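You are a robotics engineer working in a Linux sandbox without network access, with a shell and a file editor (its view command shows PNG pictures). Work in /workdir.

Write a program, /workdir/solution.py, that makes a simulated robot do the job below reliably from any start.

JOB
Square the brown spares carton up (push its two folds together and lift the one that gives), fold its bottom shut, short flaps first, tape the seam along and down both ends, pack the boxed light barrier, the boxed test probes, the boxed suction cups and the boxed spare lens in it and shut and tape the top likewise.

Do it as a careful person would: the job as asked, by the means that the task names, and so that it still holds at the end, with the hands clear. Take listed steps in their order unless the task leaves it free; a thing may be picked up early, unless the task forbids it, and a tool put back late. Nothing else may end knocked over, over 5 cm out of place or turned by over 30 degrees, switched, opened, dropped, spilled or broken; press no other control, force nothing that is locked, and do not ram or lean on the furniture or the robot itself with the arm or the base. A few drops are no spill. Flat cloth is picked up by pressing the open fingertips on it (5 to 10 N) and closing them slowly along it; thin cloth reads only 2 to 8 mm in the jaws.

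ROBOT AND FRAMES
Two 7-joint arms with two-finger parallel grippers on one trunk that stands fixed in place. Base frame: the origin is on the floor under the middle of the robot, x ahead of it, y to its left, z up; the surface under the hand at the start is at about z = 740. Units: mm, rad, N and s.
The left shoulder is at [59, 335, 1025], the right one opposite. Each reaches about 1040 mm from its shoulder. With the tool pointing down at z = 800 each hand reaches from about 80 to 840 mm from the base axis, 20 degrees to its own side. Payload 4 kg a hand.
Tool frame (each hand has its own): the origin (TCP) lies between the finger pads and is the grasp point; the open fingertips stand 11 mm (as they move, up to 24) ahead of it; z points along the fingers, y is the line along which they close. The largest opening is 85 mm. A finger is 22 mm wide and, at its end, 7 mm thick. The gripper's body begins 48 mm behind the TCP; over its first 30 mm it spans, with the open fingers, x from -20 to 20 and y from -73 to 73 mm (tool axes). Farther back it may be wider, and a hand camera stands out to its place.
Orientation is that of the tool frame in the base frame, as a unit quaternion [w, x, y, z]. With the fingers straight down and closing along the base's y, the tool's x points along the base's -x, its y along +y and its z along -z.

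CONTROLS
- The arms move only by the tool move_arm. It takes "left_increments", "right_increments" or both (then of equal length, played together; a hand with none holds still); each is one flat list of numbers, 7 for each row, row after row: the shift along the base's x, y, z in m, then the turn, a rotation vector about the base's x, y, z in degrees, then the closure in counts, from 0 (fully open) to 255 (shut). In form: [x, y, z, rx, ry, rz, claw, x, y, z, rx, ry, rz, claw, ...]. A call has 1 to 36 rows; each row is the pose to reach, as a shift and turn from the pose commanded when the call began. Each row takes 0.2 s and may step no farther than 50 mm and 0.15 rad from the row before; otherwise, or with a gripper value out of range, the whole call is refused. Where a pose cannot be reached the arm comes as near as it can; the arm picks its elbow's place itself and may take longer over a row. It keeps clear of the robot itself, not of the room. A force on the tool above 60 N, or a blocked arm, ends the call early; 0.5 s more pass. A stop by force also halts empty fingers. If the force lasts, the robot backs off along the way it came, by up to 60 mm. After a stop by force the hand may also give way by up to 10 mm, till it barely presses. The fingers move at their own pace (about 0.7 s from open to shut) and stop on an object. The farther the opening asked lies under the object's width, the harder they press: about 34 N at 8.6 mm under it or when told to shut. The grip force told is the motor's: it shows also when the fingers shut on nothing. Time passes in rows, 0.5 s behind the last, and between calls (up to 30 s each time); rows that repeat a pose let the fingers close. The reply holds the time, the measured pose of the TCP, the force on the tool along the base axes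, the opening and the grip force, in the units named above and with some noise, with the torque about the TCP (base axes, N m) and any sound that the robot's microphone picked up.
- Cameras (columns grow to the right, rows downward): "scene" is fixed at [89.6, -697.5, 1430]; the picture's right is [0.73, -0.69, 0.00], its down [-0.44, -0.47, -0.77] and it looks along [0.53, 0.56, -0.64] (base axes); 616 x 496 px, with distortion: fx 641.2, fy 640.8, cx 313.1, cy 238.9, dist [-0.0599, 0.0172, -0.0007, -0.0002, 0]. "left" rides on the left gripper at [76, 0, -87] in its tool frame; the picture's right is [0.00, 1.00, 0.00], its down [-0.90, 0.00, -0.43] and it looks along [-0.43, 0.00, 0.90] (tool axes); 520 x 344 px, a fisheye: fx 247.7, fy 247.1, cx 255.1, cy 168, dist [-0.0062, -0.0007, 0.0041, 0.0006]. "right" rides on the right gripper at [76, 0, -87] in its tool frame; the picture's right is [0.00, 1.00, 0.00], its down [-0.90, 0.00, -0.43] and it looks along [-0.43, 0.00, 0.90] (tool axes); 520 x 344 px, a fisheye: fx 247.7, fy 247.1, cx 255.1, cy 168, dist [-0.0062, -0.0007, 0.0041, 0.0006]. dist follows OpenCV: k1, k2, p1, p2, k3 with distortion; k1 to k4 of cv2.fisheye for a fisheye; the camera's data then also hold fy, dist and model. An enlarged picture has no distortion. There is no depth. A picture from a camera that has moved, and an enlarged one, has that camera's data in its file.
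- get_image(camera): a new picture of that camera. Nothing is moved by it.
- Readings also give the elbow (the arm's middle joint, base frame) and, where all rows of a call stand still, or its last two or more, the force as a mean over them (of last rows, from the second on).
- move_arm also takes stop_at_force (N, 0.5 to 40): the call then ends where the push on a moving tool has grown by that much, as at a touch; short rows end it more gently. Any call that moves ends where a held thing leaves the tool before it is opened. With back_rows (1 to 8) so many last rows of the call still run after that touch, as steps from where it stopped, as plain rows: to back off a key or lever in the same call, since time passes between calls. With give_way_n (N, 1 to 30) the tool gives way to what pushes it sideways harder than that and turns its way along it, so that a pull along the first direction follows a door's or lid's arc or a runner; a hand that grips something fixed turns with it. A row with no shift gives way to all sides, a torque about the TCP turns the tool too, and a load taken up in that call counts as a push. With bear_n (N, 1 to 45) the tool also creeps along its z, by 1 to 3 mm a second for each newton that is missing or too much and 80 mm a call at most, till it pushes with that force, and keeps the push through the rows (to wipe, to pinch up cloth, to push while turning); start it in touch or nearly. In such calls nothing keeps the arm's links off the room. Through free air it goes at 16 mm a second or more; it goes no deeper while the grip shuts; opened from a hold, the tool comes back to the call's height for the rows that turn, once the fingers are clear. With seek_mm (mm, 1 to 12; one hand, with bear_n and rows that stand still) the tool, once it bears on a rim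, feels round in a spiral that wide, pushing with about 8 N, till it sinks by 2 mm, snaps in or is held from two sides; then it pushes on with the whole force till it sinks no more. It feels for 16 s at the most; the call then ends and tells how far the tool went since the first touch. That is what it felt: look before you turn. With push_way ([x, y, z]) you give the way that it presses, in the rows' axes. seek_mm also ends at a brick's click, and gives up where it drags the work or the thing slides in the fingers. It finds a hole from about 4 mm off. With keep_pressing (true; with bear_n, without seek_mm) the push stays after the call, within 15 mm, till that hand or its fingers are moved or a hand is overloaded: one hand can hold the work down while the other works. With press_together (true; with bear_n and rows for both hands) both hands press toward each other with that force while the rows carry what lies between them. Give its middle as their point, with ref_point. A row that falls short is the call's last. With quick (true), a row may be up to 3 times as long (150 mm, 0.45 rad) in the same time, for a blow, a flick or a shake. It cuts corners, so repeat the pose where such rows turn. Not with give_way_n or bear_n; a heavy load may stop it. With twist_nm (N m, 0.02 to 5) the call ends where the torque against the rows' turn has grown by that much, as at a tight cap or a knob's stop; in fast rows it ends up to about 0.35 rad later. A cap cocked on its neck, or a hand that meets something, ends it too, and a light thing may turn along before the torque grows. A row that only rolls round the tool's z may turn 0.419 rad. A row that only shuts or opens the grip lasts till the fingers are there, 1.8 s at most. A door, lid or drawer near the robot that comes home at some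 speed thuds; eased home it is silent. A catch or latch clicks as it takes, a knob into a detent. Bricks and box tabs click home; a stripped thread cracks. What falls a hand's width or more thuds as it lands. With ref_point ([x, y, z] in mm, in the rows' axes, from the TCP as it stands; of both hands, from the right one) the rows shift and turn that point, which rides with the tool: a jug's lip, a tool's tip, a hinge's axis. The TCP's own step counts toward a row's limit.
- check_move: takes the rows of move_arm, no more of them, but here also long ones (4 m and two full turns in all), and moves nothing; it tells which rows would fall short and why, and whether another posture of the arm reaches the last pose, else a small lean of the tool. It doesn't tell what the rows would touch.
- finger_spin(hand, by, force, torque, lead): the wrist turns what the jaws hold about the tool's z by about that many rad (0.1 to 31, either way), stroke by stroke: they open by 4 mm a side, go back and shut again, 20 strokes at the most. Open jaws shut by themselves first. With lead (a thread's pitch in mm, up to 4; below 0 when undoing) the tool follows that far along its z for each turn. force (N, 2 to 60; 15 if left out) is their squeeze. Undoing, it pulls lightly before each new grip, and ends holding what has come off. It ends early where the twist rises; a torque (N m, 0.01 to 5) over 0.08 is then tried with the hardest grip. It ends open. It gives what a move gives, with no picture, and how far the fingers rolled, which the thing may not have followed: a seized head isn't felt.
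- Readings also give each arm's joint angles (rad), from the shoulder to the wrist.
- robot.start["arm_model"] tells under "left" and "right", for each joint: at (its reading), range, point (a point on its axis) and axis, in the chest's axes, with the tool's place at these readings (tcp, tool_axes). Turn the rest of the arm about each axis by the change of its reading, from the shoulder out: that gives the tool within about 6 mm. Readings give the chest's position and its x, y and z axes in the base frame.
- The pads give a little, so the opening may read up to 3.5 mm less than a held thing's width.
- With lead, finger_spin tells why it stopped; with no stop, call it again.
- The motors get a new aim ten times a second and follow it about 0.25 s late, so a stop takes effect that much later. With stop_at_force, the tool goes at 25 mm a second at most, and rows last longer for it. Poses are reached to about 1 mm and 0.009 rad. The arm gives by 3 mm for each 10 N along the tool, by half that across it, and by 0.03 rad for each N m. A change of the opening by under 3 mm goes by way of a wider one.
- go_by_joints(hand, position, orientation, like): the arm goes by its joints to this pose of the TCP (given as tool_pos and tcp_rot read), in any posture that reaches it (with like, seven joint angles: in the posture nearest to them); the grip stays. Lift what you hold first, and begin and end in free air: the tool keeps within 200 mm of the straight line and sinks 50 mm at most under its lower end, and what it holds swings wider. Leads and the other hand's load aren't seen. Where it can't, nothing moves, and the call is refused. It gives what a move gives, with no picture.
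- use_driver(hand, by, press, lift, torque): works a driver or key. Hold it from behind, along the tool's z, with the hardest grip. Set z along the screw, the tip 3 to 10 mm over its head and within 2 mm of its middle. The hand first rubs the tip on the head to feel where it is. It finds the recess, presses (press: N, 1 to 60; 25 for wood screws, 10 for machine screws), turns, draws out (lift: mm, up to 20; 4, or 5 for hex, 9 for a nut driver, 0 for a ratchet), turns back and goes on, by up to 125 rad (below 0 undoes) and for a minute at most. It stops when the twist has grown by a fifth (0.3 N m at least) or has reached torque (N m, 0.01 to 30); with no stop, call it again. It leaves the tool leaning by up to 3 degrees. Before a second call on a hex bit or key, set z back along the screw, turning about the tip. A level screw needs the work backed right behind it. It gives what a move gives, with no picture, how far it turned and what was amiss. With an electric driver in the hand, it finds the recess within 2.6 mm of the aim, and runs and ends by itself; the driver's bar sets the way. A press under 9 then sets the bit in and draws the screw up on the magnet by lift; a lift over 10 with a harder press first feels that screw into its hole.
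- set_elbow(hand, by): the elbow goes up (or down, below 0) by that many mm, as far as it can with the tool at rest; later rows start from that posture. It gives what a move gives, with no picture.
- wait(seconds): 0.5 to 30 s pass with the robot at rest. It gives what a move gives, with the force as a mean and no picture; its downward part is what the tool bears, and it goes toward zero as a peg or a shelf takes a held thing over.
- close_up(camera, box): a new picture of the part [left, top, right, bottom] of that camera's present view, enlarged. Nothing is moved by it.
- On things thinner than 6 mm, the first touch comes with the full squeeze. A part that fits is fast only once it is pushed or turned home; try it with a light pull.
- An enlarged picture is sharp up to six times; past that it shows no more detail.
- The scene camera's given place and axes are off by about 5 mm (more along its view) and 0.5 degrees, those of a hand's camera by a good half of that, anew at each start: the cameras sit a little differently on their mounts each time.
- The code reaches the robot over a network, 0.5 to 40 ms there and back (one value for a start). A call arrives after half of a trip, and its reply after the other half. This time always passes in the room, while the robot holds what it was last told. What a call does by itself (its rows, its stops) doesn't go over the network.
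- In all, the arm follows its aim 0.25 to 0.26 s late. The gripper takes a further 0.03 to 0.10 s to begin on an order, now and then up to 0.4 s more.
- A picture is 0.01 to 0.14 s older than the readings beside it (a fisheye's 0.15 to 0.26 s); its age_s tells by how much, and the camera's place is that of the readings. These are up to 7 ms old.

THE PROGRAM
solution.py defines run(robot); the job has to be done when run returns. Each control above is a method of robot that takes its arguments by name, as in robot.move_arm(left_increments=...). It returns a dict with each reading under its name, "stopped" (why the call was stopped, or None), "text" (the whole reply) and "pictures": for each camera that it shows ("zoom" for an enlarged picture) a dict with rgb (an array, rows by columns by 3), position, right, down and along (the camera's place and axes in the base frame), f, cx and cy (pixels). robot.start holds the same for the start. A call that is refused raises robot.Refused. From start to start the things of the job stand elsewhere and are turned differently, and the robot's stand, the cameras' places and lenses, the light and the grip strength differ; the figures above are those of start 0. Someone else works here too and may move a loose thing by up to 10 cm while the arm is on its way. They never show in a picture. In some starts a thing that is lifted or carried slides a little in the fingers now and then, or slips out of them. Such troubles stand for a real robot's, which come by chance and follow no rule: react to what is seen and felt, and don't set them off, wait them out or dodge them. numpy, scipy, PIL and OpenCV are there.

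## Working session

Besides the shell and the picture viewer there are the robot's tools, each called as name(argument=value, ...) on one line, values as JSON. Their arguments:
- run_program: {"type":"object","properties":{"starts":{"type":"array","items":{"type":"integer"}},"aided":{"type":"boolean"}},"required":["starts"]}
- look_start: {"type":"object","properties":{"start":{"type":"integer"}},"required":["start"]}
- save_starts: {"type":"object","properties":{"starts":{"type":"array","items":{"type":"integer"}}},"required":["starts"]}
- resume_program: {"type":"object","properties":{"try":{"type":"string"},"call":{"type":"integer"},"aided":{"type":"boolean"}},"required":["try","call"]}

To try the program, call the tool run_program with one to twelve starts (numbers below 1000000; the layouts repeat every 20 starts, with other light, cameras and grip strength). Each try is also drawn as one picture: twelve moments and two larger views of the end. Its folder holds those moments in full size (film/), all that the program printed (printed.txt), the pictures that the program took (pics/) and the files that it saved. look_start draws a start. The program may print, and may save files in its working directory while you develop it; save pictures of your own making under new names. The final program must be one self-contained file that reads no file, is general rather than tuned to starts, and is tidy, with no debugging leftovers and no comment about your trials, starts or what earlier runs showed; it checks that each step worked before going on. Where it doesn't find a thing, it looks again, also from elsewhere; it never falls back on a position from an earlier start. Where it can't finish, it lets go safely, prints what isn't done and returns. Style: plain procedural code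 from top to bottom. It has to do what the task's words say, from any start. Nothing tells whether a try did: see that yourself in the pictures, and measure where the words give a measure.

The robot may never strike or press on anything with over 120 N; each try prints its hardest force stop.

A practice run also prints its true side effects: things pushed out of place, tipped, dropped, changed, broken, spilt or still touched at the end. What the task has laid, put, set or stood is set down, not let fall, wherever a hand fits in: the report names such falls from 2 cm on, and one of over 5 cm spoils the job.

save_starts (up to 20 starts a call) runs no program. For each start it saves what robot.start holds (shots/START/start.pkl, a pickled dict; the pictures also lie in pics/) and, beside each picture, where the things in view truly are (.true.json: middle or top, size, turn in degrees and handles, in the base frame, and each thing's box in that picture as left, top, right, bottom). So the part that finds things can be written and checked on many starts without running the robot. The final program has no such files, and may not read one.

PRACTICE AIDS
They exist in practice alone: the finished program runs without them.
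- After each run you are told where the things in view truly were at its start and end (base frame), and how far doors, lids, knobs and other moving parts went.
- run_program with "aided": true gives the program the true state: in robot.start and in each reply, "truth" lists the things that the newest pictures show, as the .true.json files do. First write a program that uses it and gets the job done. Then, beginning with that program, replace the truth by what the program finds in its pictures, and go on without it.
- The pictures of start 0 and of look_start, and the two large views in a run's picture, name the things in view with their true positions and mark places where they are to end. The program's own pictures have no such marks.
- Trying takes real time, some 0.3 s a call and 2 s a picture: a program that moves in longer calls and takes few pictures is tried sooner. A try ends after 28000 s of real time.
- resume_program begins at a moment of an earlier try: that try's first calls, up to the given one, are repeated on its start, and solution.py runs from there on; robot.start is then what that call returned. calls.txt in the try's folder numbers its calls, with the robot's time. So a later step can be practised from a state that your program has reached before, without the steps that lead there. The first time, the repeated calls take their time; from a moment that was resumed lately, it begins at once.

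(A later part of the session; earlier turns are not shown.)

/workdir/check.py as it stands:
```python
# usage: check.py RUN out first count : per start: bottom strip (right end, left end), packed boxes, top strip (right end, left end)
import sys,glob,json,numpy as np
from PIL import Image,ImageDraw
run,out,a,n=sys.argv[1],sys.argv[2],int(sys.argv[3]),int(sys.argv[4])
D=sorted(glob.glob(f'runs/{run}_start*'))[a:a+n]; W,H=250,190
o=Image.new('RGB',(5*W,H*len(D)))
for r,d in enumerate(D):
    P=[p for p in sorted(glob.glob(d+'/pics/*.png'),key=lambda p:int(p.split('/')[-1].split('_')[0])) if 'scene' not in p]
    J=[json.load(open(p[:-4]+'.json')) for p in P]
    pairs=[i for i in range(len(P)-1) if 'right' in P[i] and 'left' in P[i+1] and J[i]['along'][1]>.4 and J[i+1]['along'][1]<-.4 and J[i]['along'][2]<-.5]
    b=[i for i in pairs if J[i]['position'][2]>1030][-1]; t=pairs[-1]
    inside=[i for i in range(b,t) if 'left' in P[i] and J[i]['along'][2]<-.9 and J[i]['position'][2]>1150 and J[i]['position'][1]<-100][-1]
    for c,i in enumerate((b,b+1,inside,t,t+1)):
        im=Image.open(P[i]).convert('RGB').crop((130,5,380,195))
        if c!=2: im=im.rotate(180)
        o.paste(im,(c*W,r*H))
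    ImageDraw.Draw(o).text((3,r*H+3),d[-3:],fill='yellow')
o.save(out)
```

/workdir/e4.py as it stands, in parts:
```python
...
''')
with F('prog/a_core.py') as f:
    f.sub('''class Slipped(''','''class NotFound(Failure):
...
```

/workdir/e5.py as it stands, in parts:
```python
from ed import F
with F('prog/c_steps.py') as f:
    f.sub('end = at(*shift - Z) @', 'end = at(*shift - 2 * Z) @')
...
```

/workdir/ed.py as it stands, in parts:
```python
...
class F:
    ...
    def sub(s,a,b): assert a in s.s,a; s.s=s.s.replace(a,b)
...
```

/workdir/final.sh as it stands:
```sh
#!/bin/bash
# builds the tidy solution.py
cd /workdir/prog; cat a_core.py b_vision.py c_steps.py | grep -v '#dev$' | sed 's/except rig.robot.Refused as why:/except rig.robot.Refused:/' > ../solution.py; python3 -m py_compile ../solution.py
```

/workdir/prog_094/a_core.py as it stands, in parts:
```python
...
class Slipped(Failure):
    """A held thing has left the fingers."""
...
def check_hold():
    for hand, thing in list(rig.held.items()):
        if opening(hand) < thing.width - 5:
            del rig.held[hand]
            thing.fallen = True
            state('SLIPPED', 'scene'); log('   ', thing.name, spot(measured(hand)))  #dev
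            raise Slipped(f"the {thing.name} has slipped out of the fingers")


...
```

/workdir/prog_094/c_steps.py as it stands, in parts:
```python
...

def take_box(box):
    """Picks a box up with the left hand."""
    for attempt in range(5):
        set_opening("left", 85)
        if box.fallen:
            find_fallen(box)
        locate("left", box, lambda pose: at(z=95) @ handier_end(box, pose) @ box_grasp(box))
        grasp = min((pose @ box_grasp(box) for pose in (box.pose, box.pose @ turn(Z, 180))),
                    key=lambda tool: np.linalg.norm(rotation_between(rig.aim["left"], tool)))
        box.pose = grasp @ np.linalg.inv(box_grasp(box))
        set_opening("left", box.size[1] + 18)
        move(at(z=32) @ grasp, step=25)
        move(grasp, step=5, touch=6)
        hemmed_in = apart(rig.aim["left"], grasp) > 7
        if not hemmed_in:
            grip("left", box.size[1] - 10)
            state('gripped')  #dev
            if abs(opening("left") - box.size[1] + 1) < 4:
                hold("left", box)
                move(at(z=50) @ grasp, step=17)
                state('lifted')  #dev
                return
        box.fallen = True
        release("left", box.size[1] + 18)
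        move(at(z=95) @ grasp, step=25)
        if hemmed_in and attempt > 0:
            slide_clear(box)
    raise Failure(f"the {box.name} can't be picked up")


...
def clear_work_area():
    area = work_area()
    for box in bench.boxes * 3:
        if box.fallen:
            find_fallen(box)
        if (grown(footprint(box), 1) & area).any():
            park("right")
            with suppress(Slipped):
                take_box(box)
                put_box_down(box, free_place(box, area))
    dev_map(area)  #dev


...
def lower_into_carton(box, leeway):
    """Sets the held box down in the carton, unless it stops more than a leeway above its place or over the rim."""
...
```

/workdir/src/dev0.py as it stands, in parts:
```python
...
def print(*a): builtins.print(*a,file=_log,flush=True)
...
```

```bash
cd /workdir && python3 - <<'E'
from ed import F
with F('prog/a_core.py') as f:
    f.sub('''            raise Slipped(f"the {thing.name} has slipped out of the fingers")
''','''            print(f"The {thing.name} has slipped out of the fingers.")
            raise Slipped(f"the {thing.name} is no longer held")
''')
with F('prog/c_steps.py') as f:
    f.sub('''        try:
            take_box(box)
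            lower_into_carton(box, leeway)
        except Slipped as trouble:
            print(f"Packing is interrupted: {trouble}.")
''','''        with suppress(Slipped):
            take_box(box)
            lower_into_carton(box, leeway)
''')
E
./final.sh; diff prog_094/final.py solution.py; rm -rf prog_095; cp -r prog prog_095; cp solution.py prog_095/final.py
```

```text
155c155,156
<             raise Slipped(f"the {thing.name} has slipped out of the fingers")
---
>             print(f"The {thing.name} has slipped out of the fingers.")
>             raise Slipped(f"the {thing.name} is no longer held")
1127c1128
<         try:
---
>         with suppress(Slipped):
1130,1131d1130
<         except Slipped as trouble:
<             print(f"Packing is interrupted: {trouble}.")
```

run_program(starts=[210,211,212,213,214,215,216,217,218,219], aided=false)

```text
start 210: the program ran to its end; ended at 947 s after 400 calls; force stops 0; side effects: none; picture: runs/095_start210/film.png
truly, at the start (base frame, mm): brown spares carton middle [451.0, -160.0, 742.0], turned -80.0 degrees; boxed light barrier middle [329.0, 42.0, 756.0], turned 95.0 degrees; brown spares carton inside top [407.0, -167.0, 813.0], turned -80.0 degrees; boxed test probes middle [417.0, 24.0, 753.0], turned -47.0 degrees; boxed suction cups middle [576.0, 144.0, 757.0], turned -11.0 degrees; boxed spare lens middle [389.0, 201.0, 760.0], turned -89.0 degrees; brown spares carton back top flap middle [560.0, -283.0, 751.0], turned to 0.0 degrees (shut 90.0, open 0.0); brown spares carton right top flap middle [561.0, -314.0, 744.0], turned to -0.0 degrees (shut 90.0, open 0.0); brown spares carton back wall middle [474.0, -298.0, 751.0], turned to 178.0 degrees (shut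 90.0, open 0.0); brown spares carton right wall middle [480.0, -328.0, 744.0], turned to 2.0 degrees (shut 90.0, open 0.0); brown spares carton back bottom flap middle [389.0, -312.0, 751.0], turned to 0.0 degrees (shut 90.0, open 0.0); brown spares carton right bottom flap middle [398.0, -341.0, 744.0], turned to -0.0 degrees (shut 90.0, open 0.0); cream tape roll middle [600.0, 300.0, 764.0], turned -90.0 degrees; red tape gun middle [439.0, -516.0, 769.0], turned 10.0 degrees; leaflet middle [769.0, -210.0, 873.0], turned -90.0 degrees; brown spares carton front top flap middle [536.0, -145.0, 742.0], turned to 0.0 degrees (shut 90.0, open 0.0)
truly, at the end (base frame, mm): brown spares carton middle [535.0, -183.0, 792.0], turned -82.0 degrees; red tape gun middle [438.0, -514.0, 769.0], turned 9.0 degrees; cream tape roll middle [330.0, 310.0, 764.0], turned -90.0 degrees; brown spares carton right top flap middle [473.0, -260.0, 839.0], turned to 90.0 degrees (shut 90.0, open 0.0); cream tape roll middle [600.0, 300.0, 764.0], turned -90.0 degrees; brown spares carton right wall middle [479.0, -296.0, 792.0], turned to 88.5 degrees (shut 90.0, open 0.0); brown tape roll middle [360.0, -710.0, 764.0], turned -90.0 degrees; brown spares carton back top flap middle [428.0, -202.0, 843.0], turned to 90.2 degrees (shut 90.0, open 0.0); brown tape roll middle [580.0, -710.0, 764.0], turned -90.0 degrees; brown spares carton front top flap middle [499.0, -188.0, 843.0], turned to 90.3 degrees (shut 90.0, open 0.0)
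truly, parts that move: brown spares carton back top flap turns from 90 (shut) to 0 (open) degrees: 0 at the start, -0.1 to 90.3 on the way, 90.2 at the end; brown spares carton right top flap turns from 90 (shut) to 0 (open) degrees: -0 at the start, -0 to 91.4 on the way, 90 at the end; brown spares carton back wall turns from 90 (shut) to 0 (open) degrees: 178 at the start, 83.8 to 178 on the way, 91.5 at the end; brown spares carton right wall turns from 90 (shut) to 0 (open) degrees: 2 at the start, 2 to 96.2 on the way, 88.5 at the end; brown spares carton back bottom flap turns from 90 (shut) to 0 (open) degrees: 0 at the start, 0 to 90.3 on the way, 90 at the end; brown spares carton right bottom flap turns from 90 (shut) to 0 (open) degrees: -0 at the start, -0 to 93.2 on the way, 89.7 at the end; brown spares carton front top flap turns from 90 (shut) to 0 (open) degrees: 0 at the start, -4.4 to 90.3 on the way, 90.3 at the end; brown spares carton front bottom flap turns from 90 (shut) to 0 (open) degrees: 0 at the start, 0 to 90.3 on the way, 90 at the end
The carton is packed, shut and taped.

start 211: the program ran to its end; ended at 945 s after 403 calls; force stops 0; side effects: none; picture: runs/095_start211/film.png
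truly, at the start (base frame, mm): brown spares carton middle [405.0, -185.0, 742.0], turned -85.0 degrees; boxed light barrier middle [326.0, 70.0, 756.0], turned 147.0 degrees; brown spares carton inside top [360.0, -189.0, 813.0], turned -85.0 degrees; boxed test probes middle [382.0, 175.0, 753.0], turned 25.0 degrees; boxed suction cups middle [590.0, -34.0, 757.0], turned -96.0 degrees; boxed spare lens middle [450.0, 69.0, 760.0], turned 174.0 degrees; brown spares carton back top flap middle [504.0, -316.0, 751.0], turned to 0.0 degrees (shut 90.0, open 0.0); brown spares carton back wall middle [418.0, -324.0, 751.0], turned to 178.0 degrees (shut 90.0, open 0.0); brown spares carton front top flap middle [491.0, -177.0, 742.0], turned to 0.0 degrees (shut 90.0, open 0.0); brown spares carton left top flap middle [484.0, -148.0, 748.0], turned to 0.0 degrees (shut 90.0, open 0.0); brown spares carton left wall middle [402.0, -155.0, 748.0], turned to 2.0 degrees (shut 90.0, open 0.0); brown spares carton back bottom flap middle [332.0, -332.0, 751.0], turned to 0.0 degrees (shut 90.0, open 0.0); cream tape roll middle [330.0, 310.0, 764.0], turned -90.0 degrees; cream tape roll middle [600.0, 300.0, 764.0], turned -90.0 degrees; brown spares carton front bottom flap middle [319.0, -193.0, 742.0], turned to 0.0 degrees (shut 90.0, open 0.0); brown spares carton left bottom flap middle [320.0, -163.0, 748.0], turned to 0.0 degrees (shut 90.0, open 0.0)
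truly, at the end (base frame, mm): brown spares carton middle [531.0, -183.0, 792.0], turned -82.0 degrees; red tape gun middle [442.0, -518.0, 769.0], turned 9.0 degrees; cream tape roll middle [330.0, 310.0, 764.0], turned -90.0 degrees; brown spares carton right top flap middle [468.0, -260.0, 839.0], turned to 90.0 degrees (shut 90.0, open 0.0); cream tape roll middle [600.0, 300.0, 764.0], turned -90.0 degrees; brown spares carton right wall middle [474.0, -295.0, 792.0], turned to 88.7 degrees (shut 90.0, open 0.0); brown tape roll middle [360.0, -710.0, 764.0], turned -90.0 degrees; brown spares carton back top flap middle [424.0, -201.0, 843.0], turned to 90.2 degrees (shut 90.0, open 0.0); brown tape roll middle [580.0, -710.0, 764.0], turned -90.0 degrees; brown spares carton front top flap middle [495.0, -187.0, 843.0], turned to 90.3 degrees (shut 90.0, open 0.0)
truly, parts that move: brown spares carton back top flap turns from 90 (shut) to 0 (open) degrees: 0 at the start, -0.5 to 90.3 on the way, 90.2 at the end; brown spares carton back wall turns from 90 (shut) to 0 (open) degrees: 178 at the start, 83.4 to 178 on the way, 91.3 at the end; brown spares carton front top flap turns from 90 (shut) to 0 (open) degrees: 0 at the start, -5.6 to 90.3 on the way, 90.3 at the end; brown spares carton left top flap turns from 90 (shut) to 0 (open) degrees: 0 at the start, 0 to 91.4 on the way, 90 at the end; brown spares carton left wall turns from 90 (shut) to 0 (open) degrees: 2 at the start, 2 to 96.6 on the way, 88.7 at the end; brown spares carton back bottom flap turns from 90 (shut) to 0 (open) degrees: 0 at the start, 0 to 90.3 on the way, 90 at the end; brown spares carton front bottom flap turns from 90 (shut) to 0 (open) degrees: 0 at the start, 0 to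 90.3 on the way, 90 at the end; brown spares carton left bottom flap turns from 90 (shut) to 0 (open) degrees: 0 at the start, 0 to 95.6 on the way, 89.7 at the end
The carton is packed, shut and taped.

start 212: the program ran to its end; ended at 960 s after 416 calls; force stops 0; side effects: none; picture: runs/095_start212/film.png
truly, at the start (base frame, mm): brown spares carton middle [452.0, -220.0, 742.0], turned -79.0 degrees; boxed light barrier middle [402.0, -22.0, 756.0], turned -108.0 degrees; brown spares carton inside top [409.0, -229.0, 813.0], turned -79.0 degrees; boxed test probes middle [577.0, -28.0, 753.0], turned 3.0 degrees; boxed suction cups middle [603.0, 177.0, 757.0], turned -88.0 degrees; boxed spare lens middle [486.0, 55.0, 760.0], turned 10.0 degrees; brown spares carton back wall middle [478.0, -358.0, 751.0], turned to 178.0 degrees (shut 90.0, open 0.0); brown spares carton right wall middle [484.0, -388.0, 744.0], turned to 2.0 degrees (shut 90.0, open 0.0); brown spares carton back bottom flap middle [394.0, -374.0, 751.0], turned to 0.0 degrees (shut 90.0, open 0.0); brown spares carton right bottom flap middle [403.0, -403.0, 744.0], turned to -0.0 degrees (shut 90.0, open 0.0); brown spares carton back top flap middle [563.0, -342.0, 751.0], turned to 0.0 degrees (shut 90.0, open 0.0); brown spares carton right top flap middle [565.0, -372.0, 744.0], turned to -0.0 degrees (shut 90.0, open 0.0); cream tape roll middle [430.0, 260.0, 764.0], turned -90.0 degrees; red tape gun middle [539.0, -566.0, 769.0], turned 10.0 degrees; brown spares carton left top flap middle [528.0, -175.0, 748.0], turned to 0.0 degrees (shut 90.0, open 0.0); brown spares carton left wall middle [447.0, -191.0, 748.0], turned to 2.0 degrees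 (shut 90.0, open 0.0)
truly, at the end (base frame, mm): brown spares carton middle [529.0, -182.0, 792.0], turned -79.0 degrees; cream tape roll middle [430.0, 260.0, 764.0], turned -90.0 degrees; red tape gun middle [543.0, -568.0, 769.0], turned 10.0 degrees; brown spares carton right top flap middle [471.0, -262.0, 839.0], turned to 90.0 degrees (shut 90.0, open 0.0); brown spares carton right wall middle [478.0, -297.0, 792.0], turned to 88.8 degrees (shut 90.0, open 0.0); brown spares carton back top flap middle [423.0, -206.0, 843.0], turned to 90.2 degrees (shut 90.0, open 0.0); brown tape roll middle [460.0, -760.0, 764.0], turned -90.0 degrees; brown spares carton front top flap middle [494.0, -189.0, 843.0], turned to 90.3 degrees (shut 90.0, open 0.0); cream tape roll middle [700.0, 250.0, 764.0], turned -90.0 degrees
truly, parts that move: brown spares carton back wall turns from 90 (shut) to 0 (open) degrees: 178 at the start, 83.3 to 178 on the way, 91.2 at the end; brown spares carton right wall turns from 90 (shut) to 0 (open) degrees: 2 at the start, 2 to 96.7 on the way, 88.8 at the end; brown spares carton back bottom flap turns from 90 (shut) to 0 (open) degrees: 0 at the start, 0 to 90.3 on the way, 90 at the end; brown spares carton right bottom flap turns from 90 (shut) to 0 (open) degrees: -0 at the start, -0 to 93.2 on the way, 89.7 at the end; brown spares carton back top flap turns from 90 (shut) to 0 (open) degrees: 0 at the start, -0.4 to 90.3 on the way, 90.2 at the end; brown spares carton right top flap turns from 90 (shut) to 0 (open) degrees: -0 at the start, -0 to 92.2 on the way, 90 at the end; brown spares carton left top flap turns from 90 (shut) to 0 (open) degrees: 0 at the start, 0 to 91.8 on the way, 90 at the end; brown spares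 carton left wall turns from 90 (shut) to 0 (open) degrees: 2 at the start, 2 to 96.7 on the way, 88.8 at the end
The carton is packed, shut and taped.

start 213: the program ran to its end; ended at 1030 s after 430 calls; force stops 0; side effects: none; picture: runs/095_start213/film.png
truly, at the start (base frame, mm): brown spares carton middle [437.0, -36.0, 742.0], turned -99.0 degrees; boxed light barrier middle [398.0, 217.0, 756.0], turned -121.0 degrees; brown spares carton inside top [393.0, -29.0, 813.0], turned -99.0 degrees; boxed test probes middle [505.0, 209.0, 753.0], turned 63.0 degrees; boxed suction cups middle [536.0, 292.0, 757.0], turned -175.0 degrees; boxed spare lens middle [603.0, 203.0, 760.0], turned -148.0 degrees; brown spares carton left wall middle [442.0, -7.0, 748.0], turned to 2.0 degrees (shut 90.0, open 0.0); brown spares carton left top flap middle [523.0, -19.0, 748.0], turned to 0.0 degrees (shut 90.0, open 0.0); brown spares carton front top flap middle [522.0, -50.0, 742.0], turned to 0.0 degrees (shut 90.0, open 0.0); brown spares carton back wall middle [416.0, -175.0, 751.0], turned to 178.0 degrees (shut 90.0, open 0.0); cream tape roll middle [380.0, 410.0, 764.0], turned -90.0 degrees; brown spares carton left bottom flap middle [360.0, 6.0, 748.0], turned to 0.0 degrees (shut 90.0, open 0.0); cream tape roll middle [650.0, 400.0, 764.0], turned -90.0 degrees; brown spares carton back top flap middle [501.0, -188.0, 751.0], turned to 0.0 degrees (shut 90.0, open 0.0); brown spares carton front bottom flap middle [352.0, -23.0, 742.0], turned to 0.0 degrees (shut 90.0, open 0.0); brown spares carton back bottom flap middle [330.0, -161.0, 751.0], turned to 0.0 degrees (shut 90.0, open 0.0)
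truly, at the end (base frame, mm): brown spares carton middle [533.0, -163.0, 792.0], turned -81.0 degrees; brown tape roll middle [410.0, -610.0, 764.0], turned -90.0 degrees; red tape gun middle [494.0, -420.0, 769.0], turned 20.0 degrees; cream tape roll middle [380.0, 410.0, 764.0], turned -90.0 degrees; brown spares carton right top flap middle [472.0, -241.0, 839.0], turned to 89.9 degrees (shut 90.0, open 0.0); brown spares carton right wall middle [479.0, -276.0, 792.0], turned to 88.5 degrees (shut 90.0, open 0.0); brown tape roll middle [630.0, -610.0, 764.0], turned -90.0 degrees; brown spares carton back top flap middle [427.0, -183.0, 843.0], turned to 90.1 degrees (shut 90.0, open 0.0)
truly, parts that move: brown spares carton left wall turns from 90 (shut) to 0 (open) degrees: 2 at the start, 2 to 97.3 on the way, 88.5 at the end; brown spares carton left top flap turns from 90 (shut) to 0 (open) degrees: 0 at the start, 0 to 92.2 on the way, 89.9 at the end; brown spares carton front top flap turns from 90 (shut) to 0 (open) degrees: 0 at the start, -3.7 to 90.3 on the way, 90.2 at the end; brown spares carton back wall turns from 90 (shut) to 0 (open) degrees: 178 at the start, 82.7 to 178 on the way, 91.5 at the end; brown spares carton left bottom flap turns from 90 (shut) to 0 (open) degrees: 0 at the start, 0 to 96.6 on the way, 89.7 at the end; brown spares carton back top flap turns from 90 (shut) to 0 (open) degrees: 0 at the start, 0 to 90.3 on the way, 90.1 at the end; brown spares carton front bottom flap turns from 90 (shut) to 0 (open) degrees: 0 at the start, 0 to 90.3 on the way, 90 at the end; brown spares carton back bottom flap turns from 90 (shut) to 0 (open) degrees: 0 at the start, 0 to 90.3 on the way, 90 at the end
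The carton is packed, shut and taped.

start 214: the program ran to its end; ended at 1101 s after 467 calls; force stops 0; side effects: none; picture: runs/095_start214/film.png
truly, at the start (base frame, mm): brown spares carton middle [397.0, -17.0, 742.0], turned -104.0 degrees; boxed light barrier middle [277.0, 192.0, 756.0], turned -119.0 degrees; brown spares carton inside top [354.0, -6.0, 813.0], turned -104.0 degrees; boxed test probes middle [397.0, 262.0, 753.0], turned -151.0 degrees; boxed suction cups middle [475.0, 162.0, 757.0], turned 31.0 degrees; boxed spare lens middle [513.0, 257.0, 760.0], turned 149.0 degrees; brown spares carton front top flap middle [480.0, -38.0, 742.0], turned to 0.0 degrees (shut 90.0, open 0.0); brown spares carton left top flap middle [484.0, -8.0, 748.0], turned to 0.0 degrees (shut 90.0, open 0.0); brown spares carton back top flap middle [446.0, -174.0, 751.0], turned to 0.0 degrees (shut 90.0, open 0.0); leaflet middle [749.0, -64.0, 873.0], turned -93.0 degrees; cream tape roll middle [550.0, 400.0, 764.0], turned -90.0 degrees; brown spares carton left wall middle [404.0, 13.0, 748.0], turned to 2.0 degrees (shut 90.0, open 0.0); brown spares carton back wall middle [362.0, -152.0, 751.0], turned to 178.0 degrees (shut 90.0, open 0.0); cream tape roll middle [280.0, 410.0, 764.0], turned -90.0 degrees; brown spares carton left bottom flap middle [324.0, 33.0, 748.0], turned to 0.0 degrees (shut 90.0, open 0.0); brown spares carton front bottom flap middle [313.0, 5.0, 742.0], turned to 0.0 degrees (shut 90.0, open 0.0)
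truly, at the end (base frame, mm): brown spares carton middle [531.0, -170.0, 792.0], turned -80.0 degrees; red tape gun middle [390.0, -418.0, 769.0], turned 10.0 degrees; brown tape roll middle [530.0, -610.0, 764.0], turned -90.0 degrees; brown tape roll middle [310.0, -610.0, 764.0], turned -90.0 degrees; brown spares carton right top flap middle [471.0, -249.0, 839.0], turned to 90.0 degrees (shut 90.0, open 0.0); cream tape roll middle [550.0, 400.0, 764.0], turned -90.0 degrees; brown spares carton right wall middle [478.0, -284.0, 792.0], turned to 88.5 degrees (shut 90.0, open 0.0); cream tape roll middle [280.0, 410.0, 764.0], turned -90.0 degrees; brown spares carton back top flap middle [426.0, -191.0, 843.0], turned to 90.2 degrees (shut 90.0, open 0.0); brown spares carton front top flap middle [496.0, -176.0, 843.0], turned to 90.3 degrees (shut 90.0, open 0.0)
truly, parts that move: brown spares carton front top flap turns from 90 (shut) to 0 (open) degrees: 0 at the start, -3.9 to 90.3 on the way, 90.3 at the end; brown spares carton left top flap turns from 90 (shut) to 0 (open) degrees: 0 at the start, 0 to 90.4 on the way, 90 at the end; brown spares carton back top flap turns from 90 (shut) to 0 (open) degrees: 0 at the start, 0 to 90.3 on the way, 90.2 at the end; brown spares carton left wall turns from 90 (shut) to 0 (open) degrees: 2 at the start, 2 to 96.8 on the way, 88.5 at the end; brown spares carton back wall turns from 90 (shut) to 0 (open) degrees: 178 at the start, 83.2 to 178 on the way, 91.5 at the end; brown spares carton left bottom flap turns from 90 (shut) to 0 (open) degrees: 0 at the start, 0 to 95.6 on the way, 89.7 at the end; brown spares carton front bottom flap turns from 90 (shut) to 0 (open) degrees: 0 at the start, 0 to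 90.3 on the way, 90 at the end; brown spares carton back bottom flap turns from 90 (shut) to 0 (open) degrees: 0 at the start, 0 to 90.3 on the way, 90 at the end
The boxed test probes has slipped out of the fingers.
The carton is packed, shut and taped.

start 215: the program ran to its end; ended at 943 s after 400 calls; force stops 0; side effects: none; picture: runs/095_start215/film.png
truly, at the start (base frame, mm): brown spares carton middle [468.0, -203.0, 742.0], turned -106.0 degrees; boxed light barrier middle [392.0, 140.0, 756.0], turned 48.0 degrees; brown spares carton inside top [425.0, -191.0, 813.0], turned -106.0 degrees; boxed test probes middle [472.0, -21.0, 753.0], turned 5.0 degrees; boxed suction cups middle [523.0, 98.0, 757.0], turned 38.0 degrees; boxed spare lens middle [267.0, -12.0, 760.0], turned 22.0 degrees; brown spares carton back top flap middle [514.0, -361.0, 751.0], turned to 0.0 degrees (shut 90.0, open 0.0); brown spares carton right top flap middle [502.0, -389.0, 744.0], turned to -0.0 degrees (shut 90.0, open 0.0); brown spares carton back wall middle [431.0, -337.0, 751.0], turned to 178.0 degrees (shut 90.0, open 0.0); brown spares carton right wall middle [422.0, -367.0, 744.0], turned to 2.0 degrees (shut 90.0, open 0.0); red tape gun middle [389.0, -566.0, 769.0], turned 10.0 degrees; brown spares carton back bottom flap middle [348.0, -314.0, 751.0], turned to 0.0 degrees (shut 90.0, open 0.0); brown spares carton right bottom flap middle [343.0, -344.0, 744.0], turned to -0.0 degrees (shut 90.0, open 0.0); brown spares carton front top flap middle [552.0, -226.0, 742.0], turned to 0.0 degrees (shut 90.0, open 0.0); cream tape roll middle [550.0, 250.0, 764.0], turned -90.0 degrees; brown spares carton left top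 flap middle [556.0, -196.0, 748.0], turned to 0.0 degrees (shut 90.0, open 0.0)
truly, at the end (base frame, mm): brown spares carton middle [531.0, -189.0, 792.0], turned -82.0 degrees; red tape gun middle [395.0, -570.0, 769.0], turned 9.0 degrees; cream tape roll middle [550.0, 250.0, 764.0], turned -90.0 degrees; brown spares carton right top flap middle [469.0, -267.0, 839.0], turned to 90.0 degrees (shut 90.0, open 0.0); cream tape roll middle [280.0, 260.0, 764.0], turned -90.0 degrees; brown spares carton right wall middle [475.0, -302.0, 792.0], turned to 88.4 degrees (shut 90.0, open 0.0); brown spares carton back top flap middle [425.0, -208.0, 843.0], turned to 90.2 degrees (shut 90.0, open 0.0); brown spares carton front top flap middle [496.0, -194.0, 843.0], turned to 90.3 degrees (shut 90.0, open 0.0); brown tape roll middle [530.0, -760.0, 764.0], turned -90.0 degrees; brown tape roll middle [310.0, -760.0, 764.0], turned -90.0 degrees
truly, parts that move: brown spares carton back top flap turns from 90 (shut) to 0 (open) degrees: 0 at the start, 0 to 90.3 on the way, 90.2 at the end; brown spares carton right top flap turns from 90 (shut) to 0 (open) degrees: -0 at the start, -0 to 91.5 on the way, 90 at the end; brown spares carton back wall turns from 90 (shut) to 0 (open) degrees: 178 at the start, 83.4 to 178 on the way, 91.6 at the end; brown spares carton right wall turns from 90 (shut) to 0 (open) degrees: 2 at the start, 2 to 96.6 on the way, 88.4 at the end; brown spares carton back bottom flap turns from 90 (shut) to 0 (open) degrees: 0 at the start, 0 to 90.3 on the way, 90 at the end; brown spares carton right bottom flap turns from 90 (shut) to 0 (open) degrees: -0 at the start, -0 to 93.4 on the way, 89.7 at the end; brown spares carton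 front top flap turns from 90 (shut) to 0 (open) degrees: 0 at the start, -3.3 to 90.3 on the way, 90.3 at the end; brown spares carton left top flap turns from 90 (shut) to 0 (open) degrees: 0 at the start, 0 to 91.4 on the way, 90 at the end
The carton is packed, shut and taped.

start 216: the program ran to its end; ended at 1099 s after 489 calls; force stops 0; side effects: none; picture: runs/095_start216/film.png
truly, at the start (base frame, mm): brown spares carton middle [385.0, -78.0, 742.0], turned -103.0 degrees; boxed light barrier middle [474.0, 95.0, 756.0], turned 76.0 degrees; brown spares carton inside top [341.0, -68.0, 813.0], turned -103.0 degrees; boxed test probes middle [440.0, 214.0, 753.0], turned -160.0 degrees; boxed suction cups middle [612.0, 133.0, 757.0], turned -142.0 degrees; boxed spare lens middle [319.0, 181.0, 760.0], turned -166.0 degrees; leaflet middle [703.0, -195.0, 873.0], turned -89.0 degrees; cream tape roll middle [600.0, 300.0, 764.0], turned -90.0 degrees; brown spares carton back top flap middle [438.0, -233.0, 751.0], turned to 0.0 degrees (shut 90.0, open 0.0); brown spares carton front top flap middle [469.0, -97.0, 742.0], turned to 0.0 degrees (shut 90.0, open 0.0); brown spares carton right top flap middle [428.0, -262.0, 744.0], turned to -0.0 degrees (shut 90.0, open 0.0); brown spares carton left top flap middle [472.0, -66.0, 748.0], turned to 0.0 degrees (shut 90.0, open 0.0); cream tape roll middle [330.0, 310.0, 764.0], turned -90.0 degrees; brown spares carton back wall middle [354.0, -214.0, 751.0], turned to 178.0 degrees (shut 90.0, open 0.0); brown spares carton right wall middle [348.0, -244.0, 744.0], turned to 2.0 degrees (shut 90.0, open 0.0); brown spares carton left wall middle [391.0, -48.0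, 748.0], turned to 2.0 degrees (shut 90.0, open 0.0)
truly, at the end (base frame, mm): brown spares carton middle [535.0, -177.0, 792.0], turned -76.0 degrees; red tape gun middle [433.0, -524.0, 769.0], turned 13.0 degrees; cream tape roll middle [330.0, 310.0, 764.0], turned -90.0 degrees; brown spares carton right top flap middle [481.0, -258.0, 839.0], turned to 90.0 degrees (shut 90.0, open 0.0); cream tape roll middle [600.0, 300.0, 764.0], turned -90.0 degrees; brown spares carton right wall middle [489.0, -293.0, 792.0], turned to 89.7 degrees (shut 90.0, open 0.0); brown tape roll middle [360.0, -710.0, 764.0], turned -90.0 degrees; brown spares carton back top flap middle [430.0, -203.0, 843.0], turned to 90.2 degrees (shut 90.0, open 0.0); brown tape roll middle [578.0, -701.0, 764.0], turned -70.0 degrees; brown spares carton front top flap middle [500.0, -185.0, 843.0], turned to 90.3 degrees (shut 90.0, open 0.0)
truly, parts that move: brown spares carton back top flap turns from 90 (shut) to 0 (open) degrees: 0 at the start, -2.3 to 90.3 on the way, 90.2 at the end; brown spares carton front top flap turns from 90 (shut) to 0 (open) degrees: 0 at the start, -4.5 to 90.3 on the way, 90.3 at the end; brown spares carton right top flap turns from 90 (shut) to 0 (open) degrees: -0 at the start, -0 to 90.7 on the way, 90 at the end; brown spares carton left top flap turns from 90 (shut) to 0 (open) degrees: 0 at the start, 0 to 91 on the way, 90 at the end; brown spares carton back wall turns from 90 (shut) to 0 (open) degrees: 178 at the start, 82.7 to 178 on the way, 90.3 at the end; brown spares carton right wall turns from 90 (shut) to 0 (open) degrees: 2 at the start, 2 to 97.3 on the way, 89.7 at the end; brown spares carton left wall turns from 90 (shut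) to 0 (open) degrees: 2 at the start, 2 to 97.3 on the way, 89.7 at the end; brown spares carton left bottom flap turns from 90 (shut) to 0 (open) degrees: 0 at the start, 0 to 93.2 on the way, 89.7 at the end
The tape gun has slipped out of the fingers.
Taping is broken off and begun again: the tape gun is no longer held.
The carton is packed, shut and taped.

start 217: the program ran to its end; ended at 1011 s after 431 calls; force stops 0; side effects: none; picture: runs/095_start217/film.png
truly, at the start (base frame, mm): brown spares carton middle [403.0, -125.0, 742.0], turned -143.0 degrees; boxed light barrier middle [304.0, 77.0, 756.0], turned -78.0 degrees; brown spares carton inside top [375.0, -89.0, 813.0], turned -143.0 degrees; boxed test probes middle [512.0, 52.0, 753.0], turned -174.0 degrees; boxed suction cups middle [228.0, -34.0, 757.0], turned -14.0 degrees; boxed spare lens middle [518.0, 165.0, 760.0], turned 122.0 degrees; cream tape roll middle [550.0, 300.0, 764.0], turned -90.0 degrees; brown spares carton front top flap middle [455.0, -193.0, 742.0], turned to 0.0 degrees (shut 90.0, open 0.0); brown spares carton back top flap middle [344.0, -278.0, 751.0], turned to 0.0 degrees (shut 90.0, open 0.0); brown spares carton left top flap middle [477.0, -172.0, 748.0], turned to 0.0 degrees (shut 90.0, open 0.0); red tape gun middle [389.0, -516.0, 769.0], turned 10.0 degrees; black antistatic tote middle [750.0, 220.0, 767.0], turned -85.0 degrees; brown spares carton left wall middle [426.0, -107.0, 748.0], turned to 2.0 degrees (shut 90.0, open 0.0); brown spares carton back wall middle [291.0, -210.0, 751.0], turned to 178.0 degrees (shut 90.0, open 0.0); brown spares carton left bottom flap middle [376.0, -41.0, 748.0], turned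 to 0.0 degrees (shut 90.0, open 0.0); cream tape roll middle [280.0, 310.0, 764.0], turned -90.0 degrees
truly, at the end (base frame, mm): brown spares carton middle [534.0, -180.0, 792.0], turned -81.0 degrees; red tape gun middle [393.0, -524.0, 769.0], turned 14.0 degrees; cream tape roll middle [550.0, 300.0, 764.0], turned -90.0 degrees; brown spares carton right top flap middle [473.0, -258.0, 839.0], turned to 90.0 degrees (shut 90.0, open 0.0); cream tape roll middle [280.0, 310.0, 764.0], turned -90.0 degrees; brown spares carton right wall middle [480.0, -294.0, 792.0], turned to 88.4 degrees (shut 90.0, open 0.0); brown tape roll middle [530.0, -710.0, 764.0], turned -90.0 degrees; brown tape roll middle [310.0, -710.0, 764.0], turned -90.0 degrees; brown spares carton back top flap middle [428.0, -200.0, 843.0], turned to 90.2 degrees (shut 90.0, open 0.0); brown spares carton front top flap middle [499.0, -185.0, 843.0], turned to 90.3 degrees (shut 90.0, open 0.0)
truly, parts that move: brown spares carton front top flap turns from 90 (shut) to 0 (open) degrees: 0 at the start, -4.6 to 90.3 on the way, 90.3 at the end; brown spares carton back top flap turns from 90 (shut) to 0 (open) degrees: 0 at the start, -0.1 to 90.3 on the way, 90.2 at the end; brown spares carton left top flap turns from 90 (shut) to 0 (open) degrees: 0 at the start, 0 to 90.9 on the way, 90 at the end; brown spares carton left wall turns from 90 (shut) to 0 (open) degrees: 2 at the start, 2 to 96.9 on the way, 88.4 at the end; brown spares carton back wall turns from 90 (shut) to 0 (open) degrees: 178 at the start, 83.1 to 178 on the way, 91.6 at the end; brown spares carton left bottom flap turns from 90 (shut) to 0 (open) degrees: 0 at the start, 0 to 95.3 on the way, 89.7 at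 the end; brown spares carton back bottom flap turns from 90 (shut) to 0 (open) degrees: 0 at the start, 0 to 90.3 on the way, 90 at the end; brown spares carton right top flap turns from 90 (shut) to 0 (open) degrees: -0 at the start, -0 to 91.2 on the way, 90 at the end
The carton is packed, shut and taped.

start 218: the program ran to its end; ended at 1058 s after 487 calls; force stops 0; side effects: none; picture: runs/095_start218/film.png
truly, at the start (base frame, mm): brown spares carton middle [420.0, -261.0, 742.0], turned -75.0 degrees; boxed light barrier middle [496.0, -27.0, 756.0], turned 100.0 degrees; brown spares carton inside top [377.0, -272.0, 813.0], turned -75.0 degrees; boxed test probes middle [289.0, 50.0, 753.0], turned 23.0 degrees; boxed suction cups middle [567.0, -78.0, 757.0], turned 95.0 degrees; boxed spare lens middle [405.0, -94.0, 760.0], turned -130.0 degrees; red scrap tray middle [530.0, 610.0, 755.0], turned -90.0 degrees; red tape gun middle [439.0, -616.0, 769.0], turned 10.0 degrees; brown spares carton back wall middle [457.0, -395.0, 751.0], turned to 178.0 degrees (shut 90.0, open 0.0); brown spares carton back top flap middle [540.0, -373.0, 751.0], turned to 0.0 degrees (shut 90.0, open 0.0); brown spares carton back bottom flap middle [374.0, -418.0, 751.0], turned to 0.0 degrees (shut 90.0, open 0.0); end clip middle [450.0, 807.0, 792.0], turned -90.0 degrees; brown tape roll middle [580.0, -810.0, 764.0], turned -90.0 degrees; price list book middle [800.0, 490.0, 748.0], turned -94.0 degrees; cream tape roll middle [600.0, 200.0, 764.0], turned -90.0 degrees; brown tape roll middle [360.0, -810.0, 764.0], turned -90.0 degrees
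truly, at the end (base frame, mm): brown spares carton middle [534.0, -181.0, 792.0], turned -82.0 degrees; red tape gun middle [443.0, -616.0, 769.0], turned 9.0 degrees; cream tape roll middle [330.0, 210.0, 764.0], turned -90.0 degrees; brown spares carton right top flap middle [472.0, -258.0, 839.0], turned to 90.0 degrees (shut 90.0, open 0.0); brown spares carton right wall middle [478.0, -293.0, 792.0], turned to 88.4 degrees (shut 90.0, open 0.0); cream tape roll middle [600.0, 200.0, 764.0], turned -90.0 degrees; brown spares carton back top flap middle [428.0, -200.0, 843.0], turned to 90.2 degrees (shut 90.0, open 0.0); brown spares carton front top flap middle [499.0, -186.0, 843.0], turned to 90.3 degrees (shut 90.0, open 0.0)
truly, parts that move: brown spares carton back wall turns from 90 (shut) to 0 (open) degrees: 178 at the start, 84.8 to 178 on the way, 91.6 at the end; brown spares carton back top flap turns from 90 (shut) to 0 (open) degrees: 0 at the start, 0 to 90.3 on the way, 90.2 at the end; brown spares carton back bottom flap turns from 90 (shut) to 0 (open) degrees: 0 at the start, 0 to 90.3 on the way, 90 at the end; brown spares carton front bottom flap turns from 90 (shut) to 0 (open) degrees: 0 at the start, 0 to 90.3 on the way, 90 at the end; brown spares carton left bottom flap turns from 90 (shut) to 0 (open) degrees: 0 at the start, 0 to 94.8 on the way, 89.7 at the end; brown spares carton left wall turns from 90 (shut) to 0 (open) degrees: 2 at the start, 2 to 95.2 on the way, 88.4 at the end; brown spares carton front top flap turns from 90 (shut) to 0 (open) degrees: 0 at the start, -4.8 to 90.3 on the way, 90.3 at the end; brown spares carton left top flap turns from 90 (shut) to 0 (open) degrees: 0 at the start, 0 to 91.3 on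 the way, 90 at the end
The tape gun has slipped out of the fingers.
Taping is broken off and begun again: the tape gun is no longer held.
The carton is packed, shut and taped.

start 219: the program ran to its end; ended at 982 s after 419 calls; force stops 0; side effects: none; picture: runs/095_start219/film.png
truly, at the start (base frame, mm): boxed light barrier middle [399.0, 197.0, 756.0], turned -107.0 degrees; brown spares carton inside top [612.0, -87.0, 813.0], turned 148.0 degrees; boxed test probes middle [391.0, 84.0, 753.0], turned -133.0 degrees; boxed suction cups middle [490.0, 196.0, 757.0], turned 59.0 degrees; boxed spare lens middle [583.0, 267.0, 760.0], turned 47.0 degrees; brown spares carton left top flap middle [570.0, -210.0, 748.0], turned to 0.0 degrees (shut 90.0, open 0.0); brown spares carton front top flap middle [542.0, -197.0, 742.0], turned to 0.0 degrees (shut 90.0, open 0.0); brown spares carton back top flap middle [424.0, -122.0, 751.0], turned to 0.0 degrees (shut 90.0, open 0.0); cream tape roll middle [430.0, 360.0, 764.0], turned -90.0 degrees; brown spares carton left wall middle [614.0, -140.0, 748.0], turned to 2.0 degrees (shut 90.0, open 0.0); brown spares carton right top flap middle [401.0, -102.0, 744.0], turned to -0.0 degrees (shut 90.0, open 0.0); brown spares carton back wall middle [470.0, -49.0, 751.0], turned to 178.0 degrees (shut 90.0, open 0.0); brown spares carton right bottom flap middle [489.0, 37.0, 744.0], turned to -0.0 degrees (shut 90.0, open 0.0); brown spares carton back bottom flap middle [517.0, 24.0, 751.0], turned to 0.0 degrees (shut 90.0, open 0.0); brown spares carton right wall middle [445.0, -33.0, 744.0], turned to 2.0 degrees (shut 90.0, open 0.0); brown spares carton left bottom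 flap middle [658.0, -71.0, 748.0], turned to 0.0 degrees (shut 90.0, open 0.0)
truly, at the end (base frame, mm): brown spares carton middle [529.0, -175.0, 792.0], turned -80.0 degrees; cream tape roll middle [430.0, 360.0, 764.0], turned -90.0 degrees; red tape gun middle [542.0, -465.0, 769.0], turned 9.0 degrees; brown tape roll middle [460.0, -660.0, 764.0], turned -90.0 degrees; brown spares carton right top flap middle [469.0, -255.0, 839.0], turned to 90.0 degrees (shut 90.0, open 0.0); brown spares carton right wall middle [476.0, -290.0, 792.0], turned to 88.7 degrees (shut 90.0, open 0.0); brown spares carton back top flap middle [423.0, -197.0, 843.0], turned to 90.2 degrees (shut 90.0, open 0.0); brown spares carton front top flap middle [494.0, -182.0, 843.0], turned to 90.3 degrees (shut 90.0, open 0.0)
truly, parts that move: brown spares carton left top flap turns from 90 (shut) to 0 (open) degrees: 0 at the start, 0 to 91.4 on the way, 90 at the end; brown spares carton front top flap turns from 90 (shut) to 0 (open) degrees: 0 at the start, -5.4 to 90.3 on the way, 90.3 at the end; brown spares carton back top flap turns from 90 (shut) to 0 (open) degrees: 0 at the start, -0.1 to 90.3 on the way, 90.2 at the end; brown spares carton left wall turns from 90 (shut) to 0 (open) degrees: 2 at the start, 2 to 97.4 on the way, 88.7 at the end; brown spares carton right top flap turns from 90 (shut) to 0 (open) degrees: -0 at the start, -0.1 to 91.5 on the way, 90 at the end; brown spares carton back wall turns from 90 (shut) to 0 (open) degrees: 178 at the start, 82.6 to 178 on the way, 91.3 at the end; brown spares carton right bottom flap turns from 90 (shut) to 0 (open) degrees: -0 at the start, -0 to 93.8 on the way, 89.7 at the end; brown spares carton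 back bottom flap turns from 90 (shut) to 0 (open) degrees: 0 at the start, 0 to 90.3 on the way, 90 at the end
The carton is packed, shut and taped.
```

```bash
cd /workdir && cmp solution.py prog_095/final.py && echo "same file as run 095" && ls runs | tail -11 | tr '\n' ' ' && python3 check.py 095 v/a.png 0 5 && python3 check.py 095 v/b.png 5 5; for d in runs/095_*; do echo "$(basename $d): $(tr '\n' ' ' < $d/printed.txt)"; done
```

```text
same file as run 095
094_start209 095_start210 095_start211 095_start212 095_start213 095_start214 095_start215 095_start216 095_start217 095_start218 095_start219 095_start210: The carton is packed, shut and taped. 
095_start211: The carton is packed, shut and taped. 
095_start212: The carton is packed, shut and taped. 
095_start213: The carton is packed, shut and taped. 
095_start214: The boxed test probes has slipped out of the fingers. The carton is packed, shut and taped. 
095_start215: The carton is packed, shut and taped. 
095_start216: The tape gun has slipped out of the fingers. Taping is broken off and begun again: the tape gun is no longer held. The carton is packed, shut and taped. 
095_start217: The carton is packed, shut and taped. 
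095_start218: The tape gun has slipped out of the fingers. Taping is broken off and begun again: the tape gun is no longer held. The carton is packed, shut and taped. 
095_start219: The carton is packed, shut and taped. 
```

View /workdir/v/a.png

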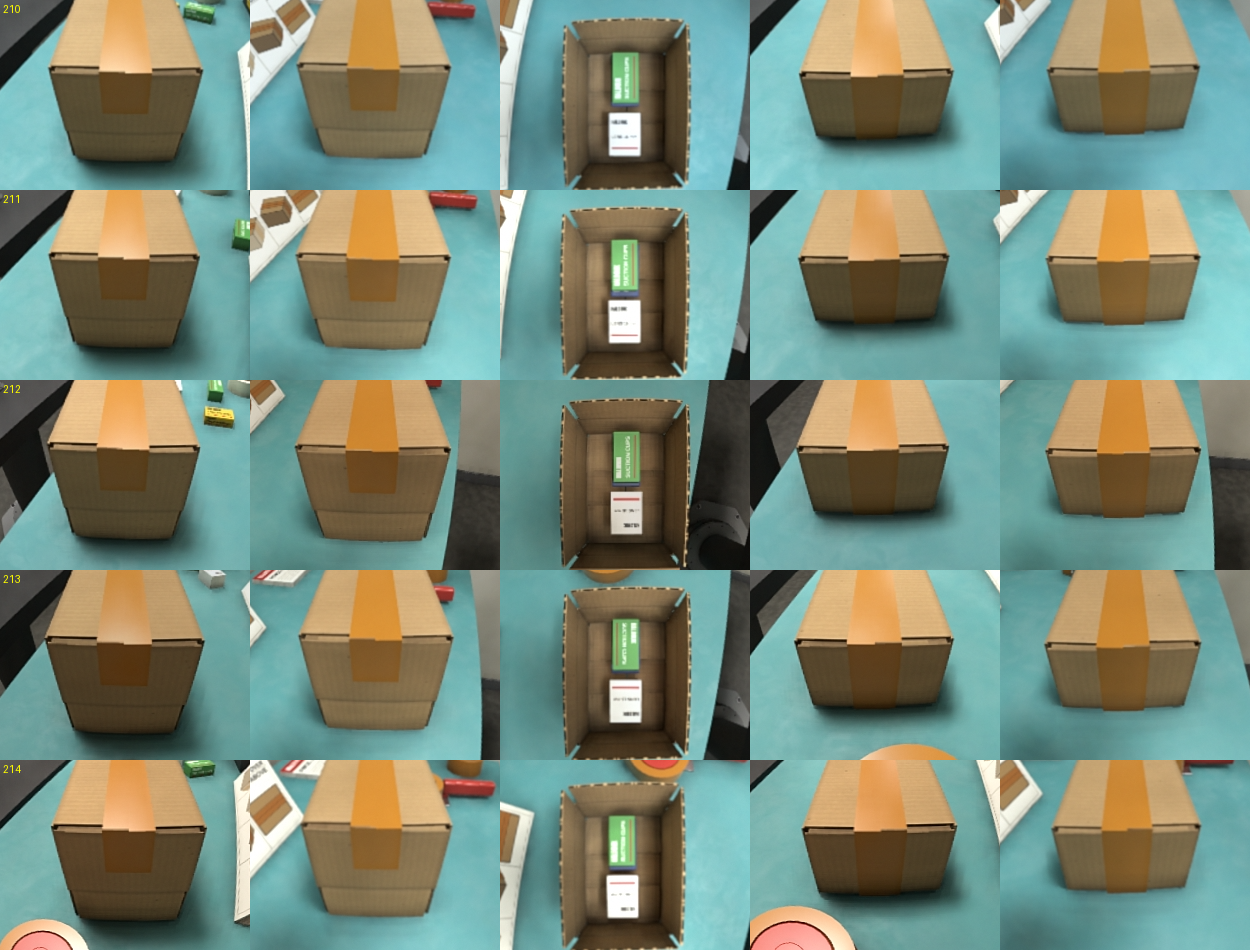

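View /workdir/v/b.png

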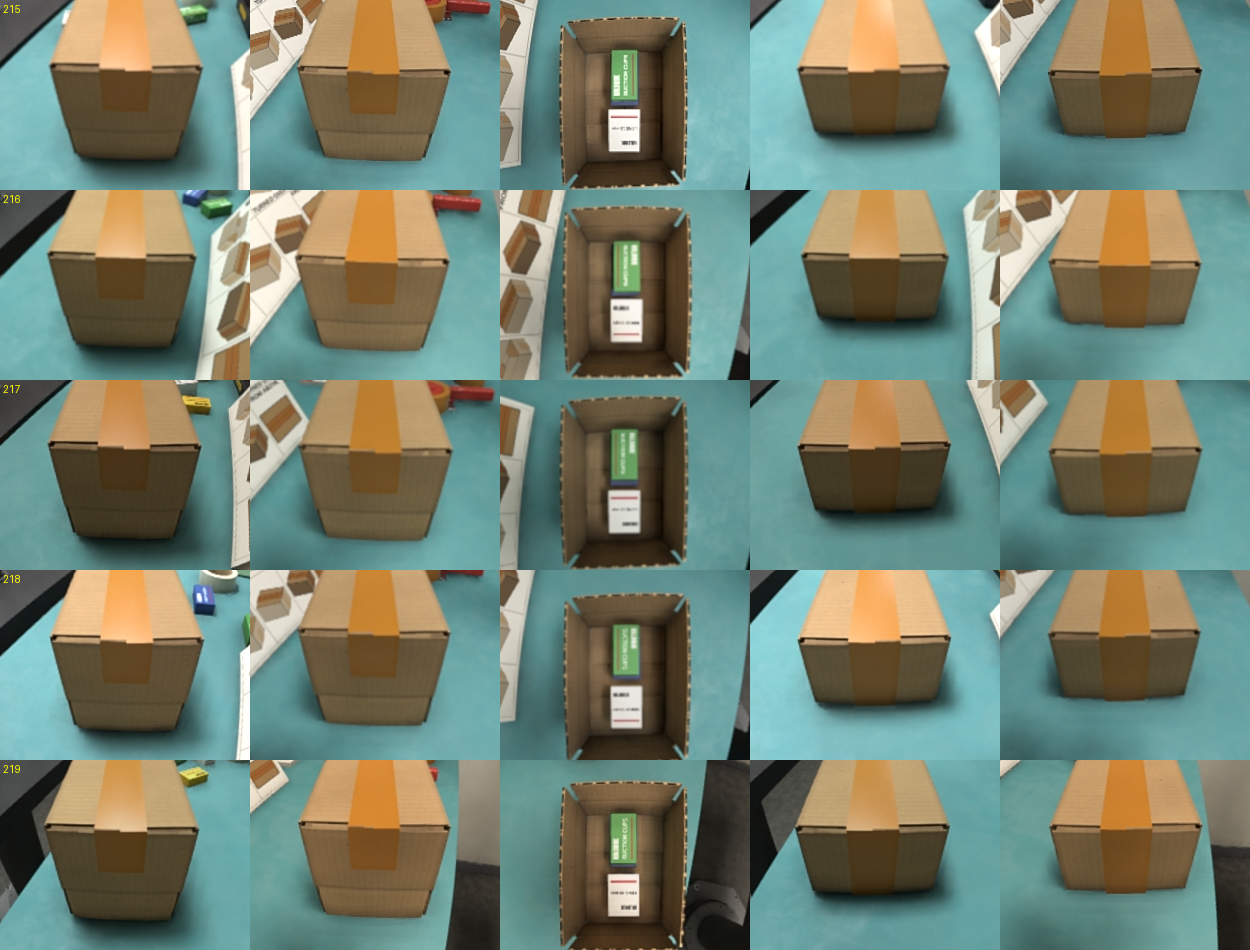

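```bash
cd /workdir; ls; cmp solution.py prog_095/final.py && echo same; wc -l solution.py; ls -d */ | head -80
```

```text
__pycache__
check.py
e1.py
e2.py
e3.py
e4.py
e5.py
ed.py
f1.py
final.sh
first.py
fk.py
g1.py
gp.py
h1.py
h2.py
jumps.py
k1.py
k2.py
kin.py
mk.sh
mock.py
mont.py
p1.py
pic.py
pics
prog
prog_055
prog_059
prog_061
prog_070
prog_074
prog_082
prog_088
prog_094
prog_095
qs.py
refit.py
res.sh
runs
shots
solution.py
src
start0
sum.sh
t.py
tp.py
u.py
v
variant.cnt
same
1637 solution.py
__pycache__/
pics/
prog/
prog_055/
prog_059/
prog_061/
prog_070/
prog_074/
prog_082/
prog_088/
prog_094/
prog_095/
runs/
shots/
src/
start0/
v/
```

```bash
cd /workdir; find . -maxdepth 3 -type d -path '*095*' | head -60
```

```text
./runs/095_start210
./runs/095_start210/film
./runs/095_start210/pics
./runs/095_start211
./runs/095_start211/film
./runs/095_start211/pics
./runs/095_start212
./runs/095_start212/film
./runs/095_start212/pics
./runs/095_start219
./runs/095_start219/film
./runs/095_start219/pics
./runs/095_start216
./runs/095_start216/film
./runs/095_start216/pics
./runs/095_start215
./runs/095_start215/film
./runs/095_start215/pics
./runs/095_start218
./runs/095_start218/film
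./runs/095_start218/pics
./runs/095_start213
./runs/095_start213/film
./runs/095_start213/pics
./runs/095_start214
./runs/095_start214/film
./runs/095_start214/pics
./runs/095_start217
./runs/095_start217/film
./runs/095_start217/pics
./prog_095
```

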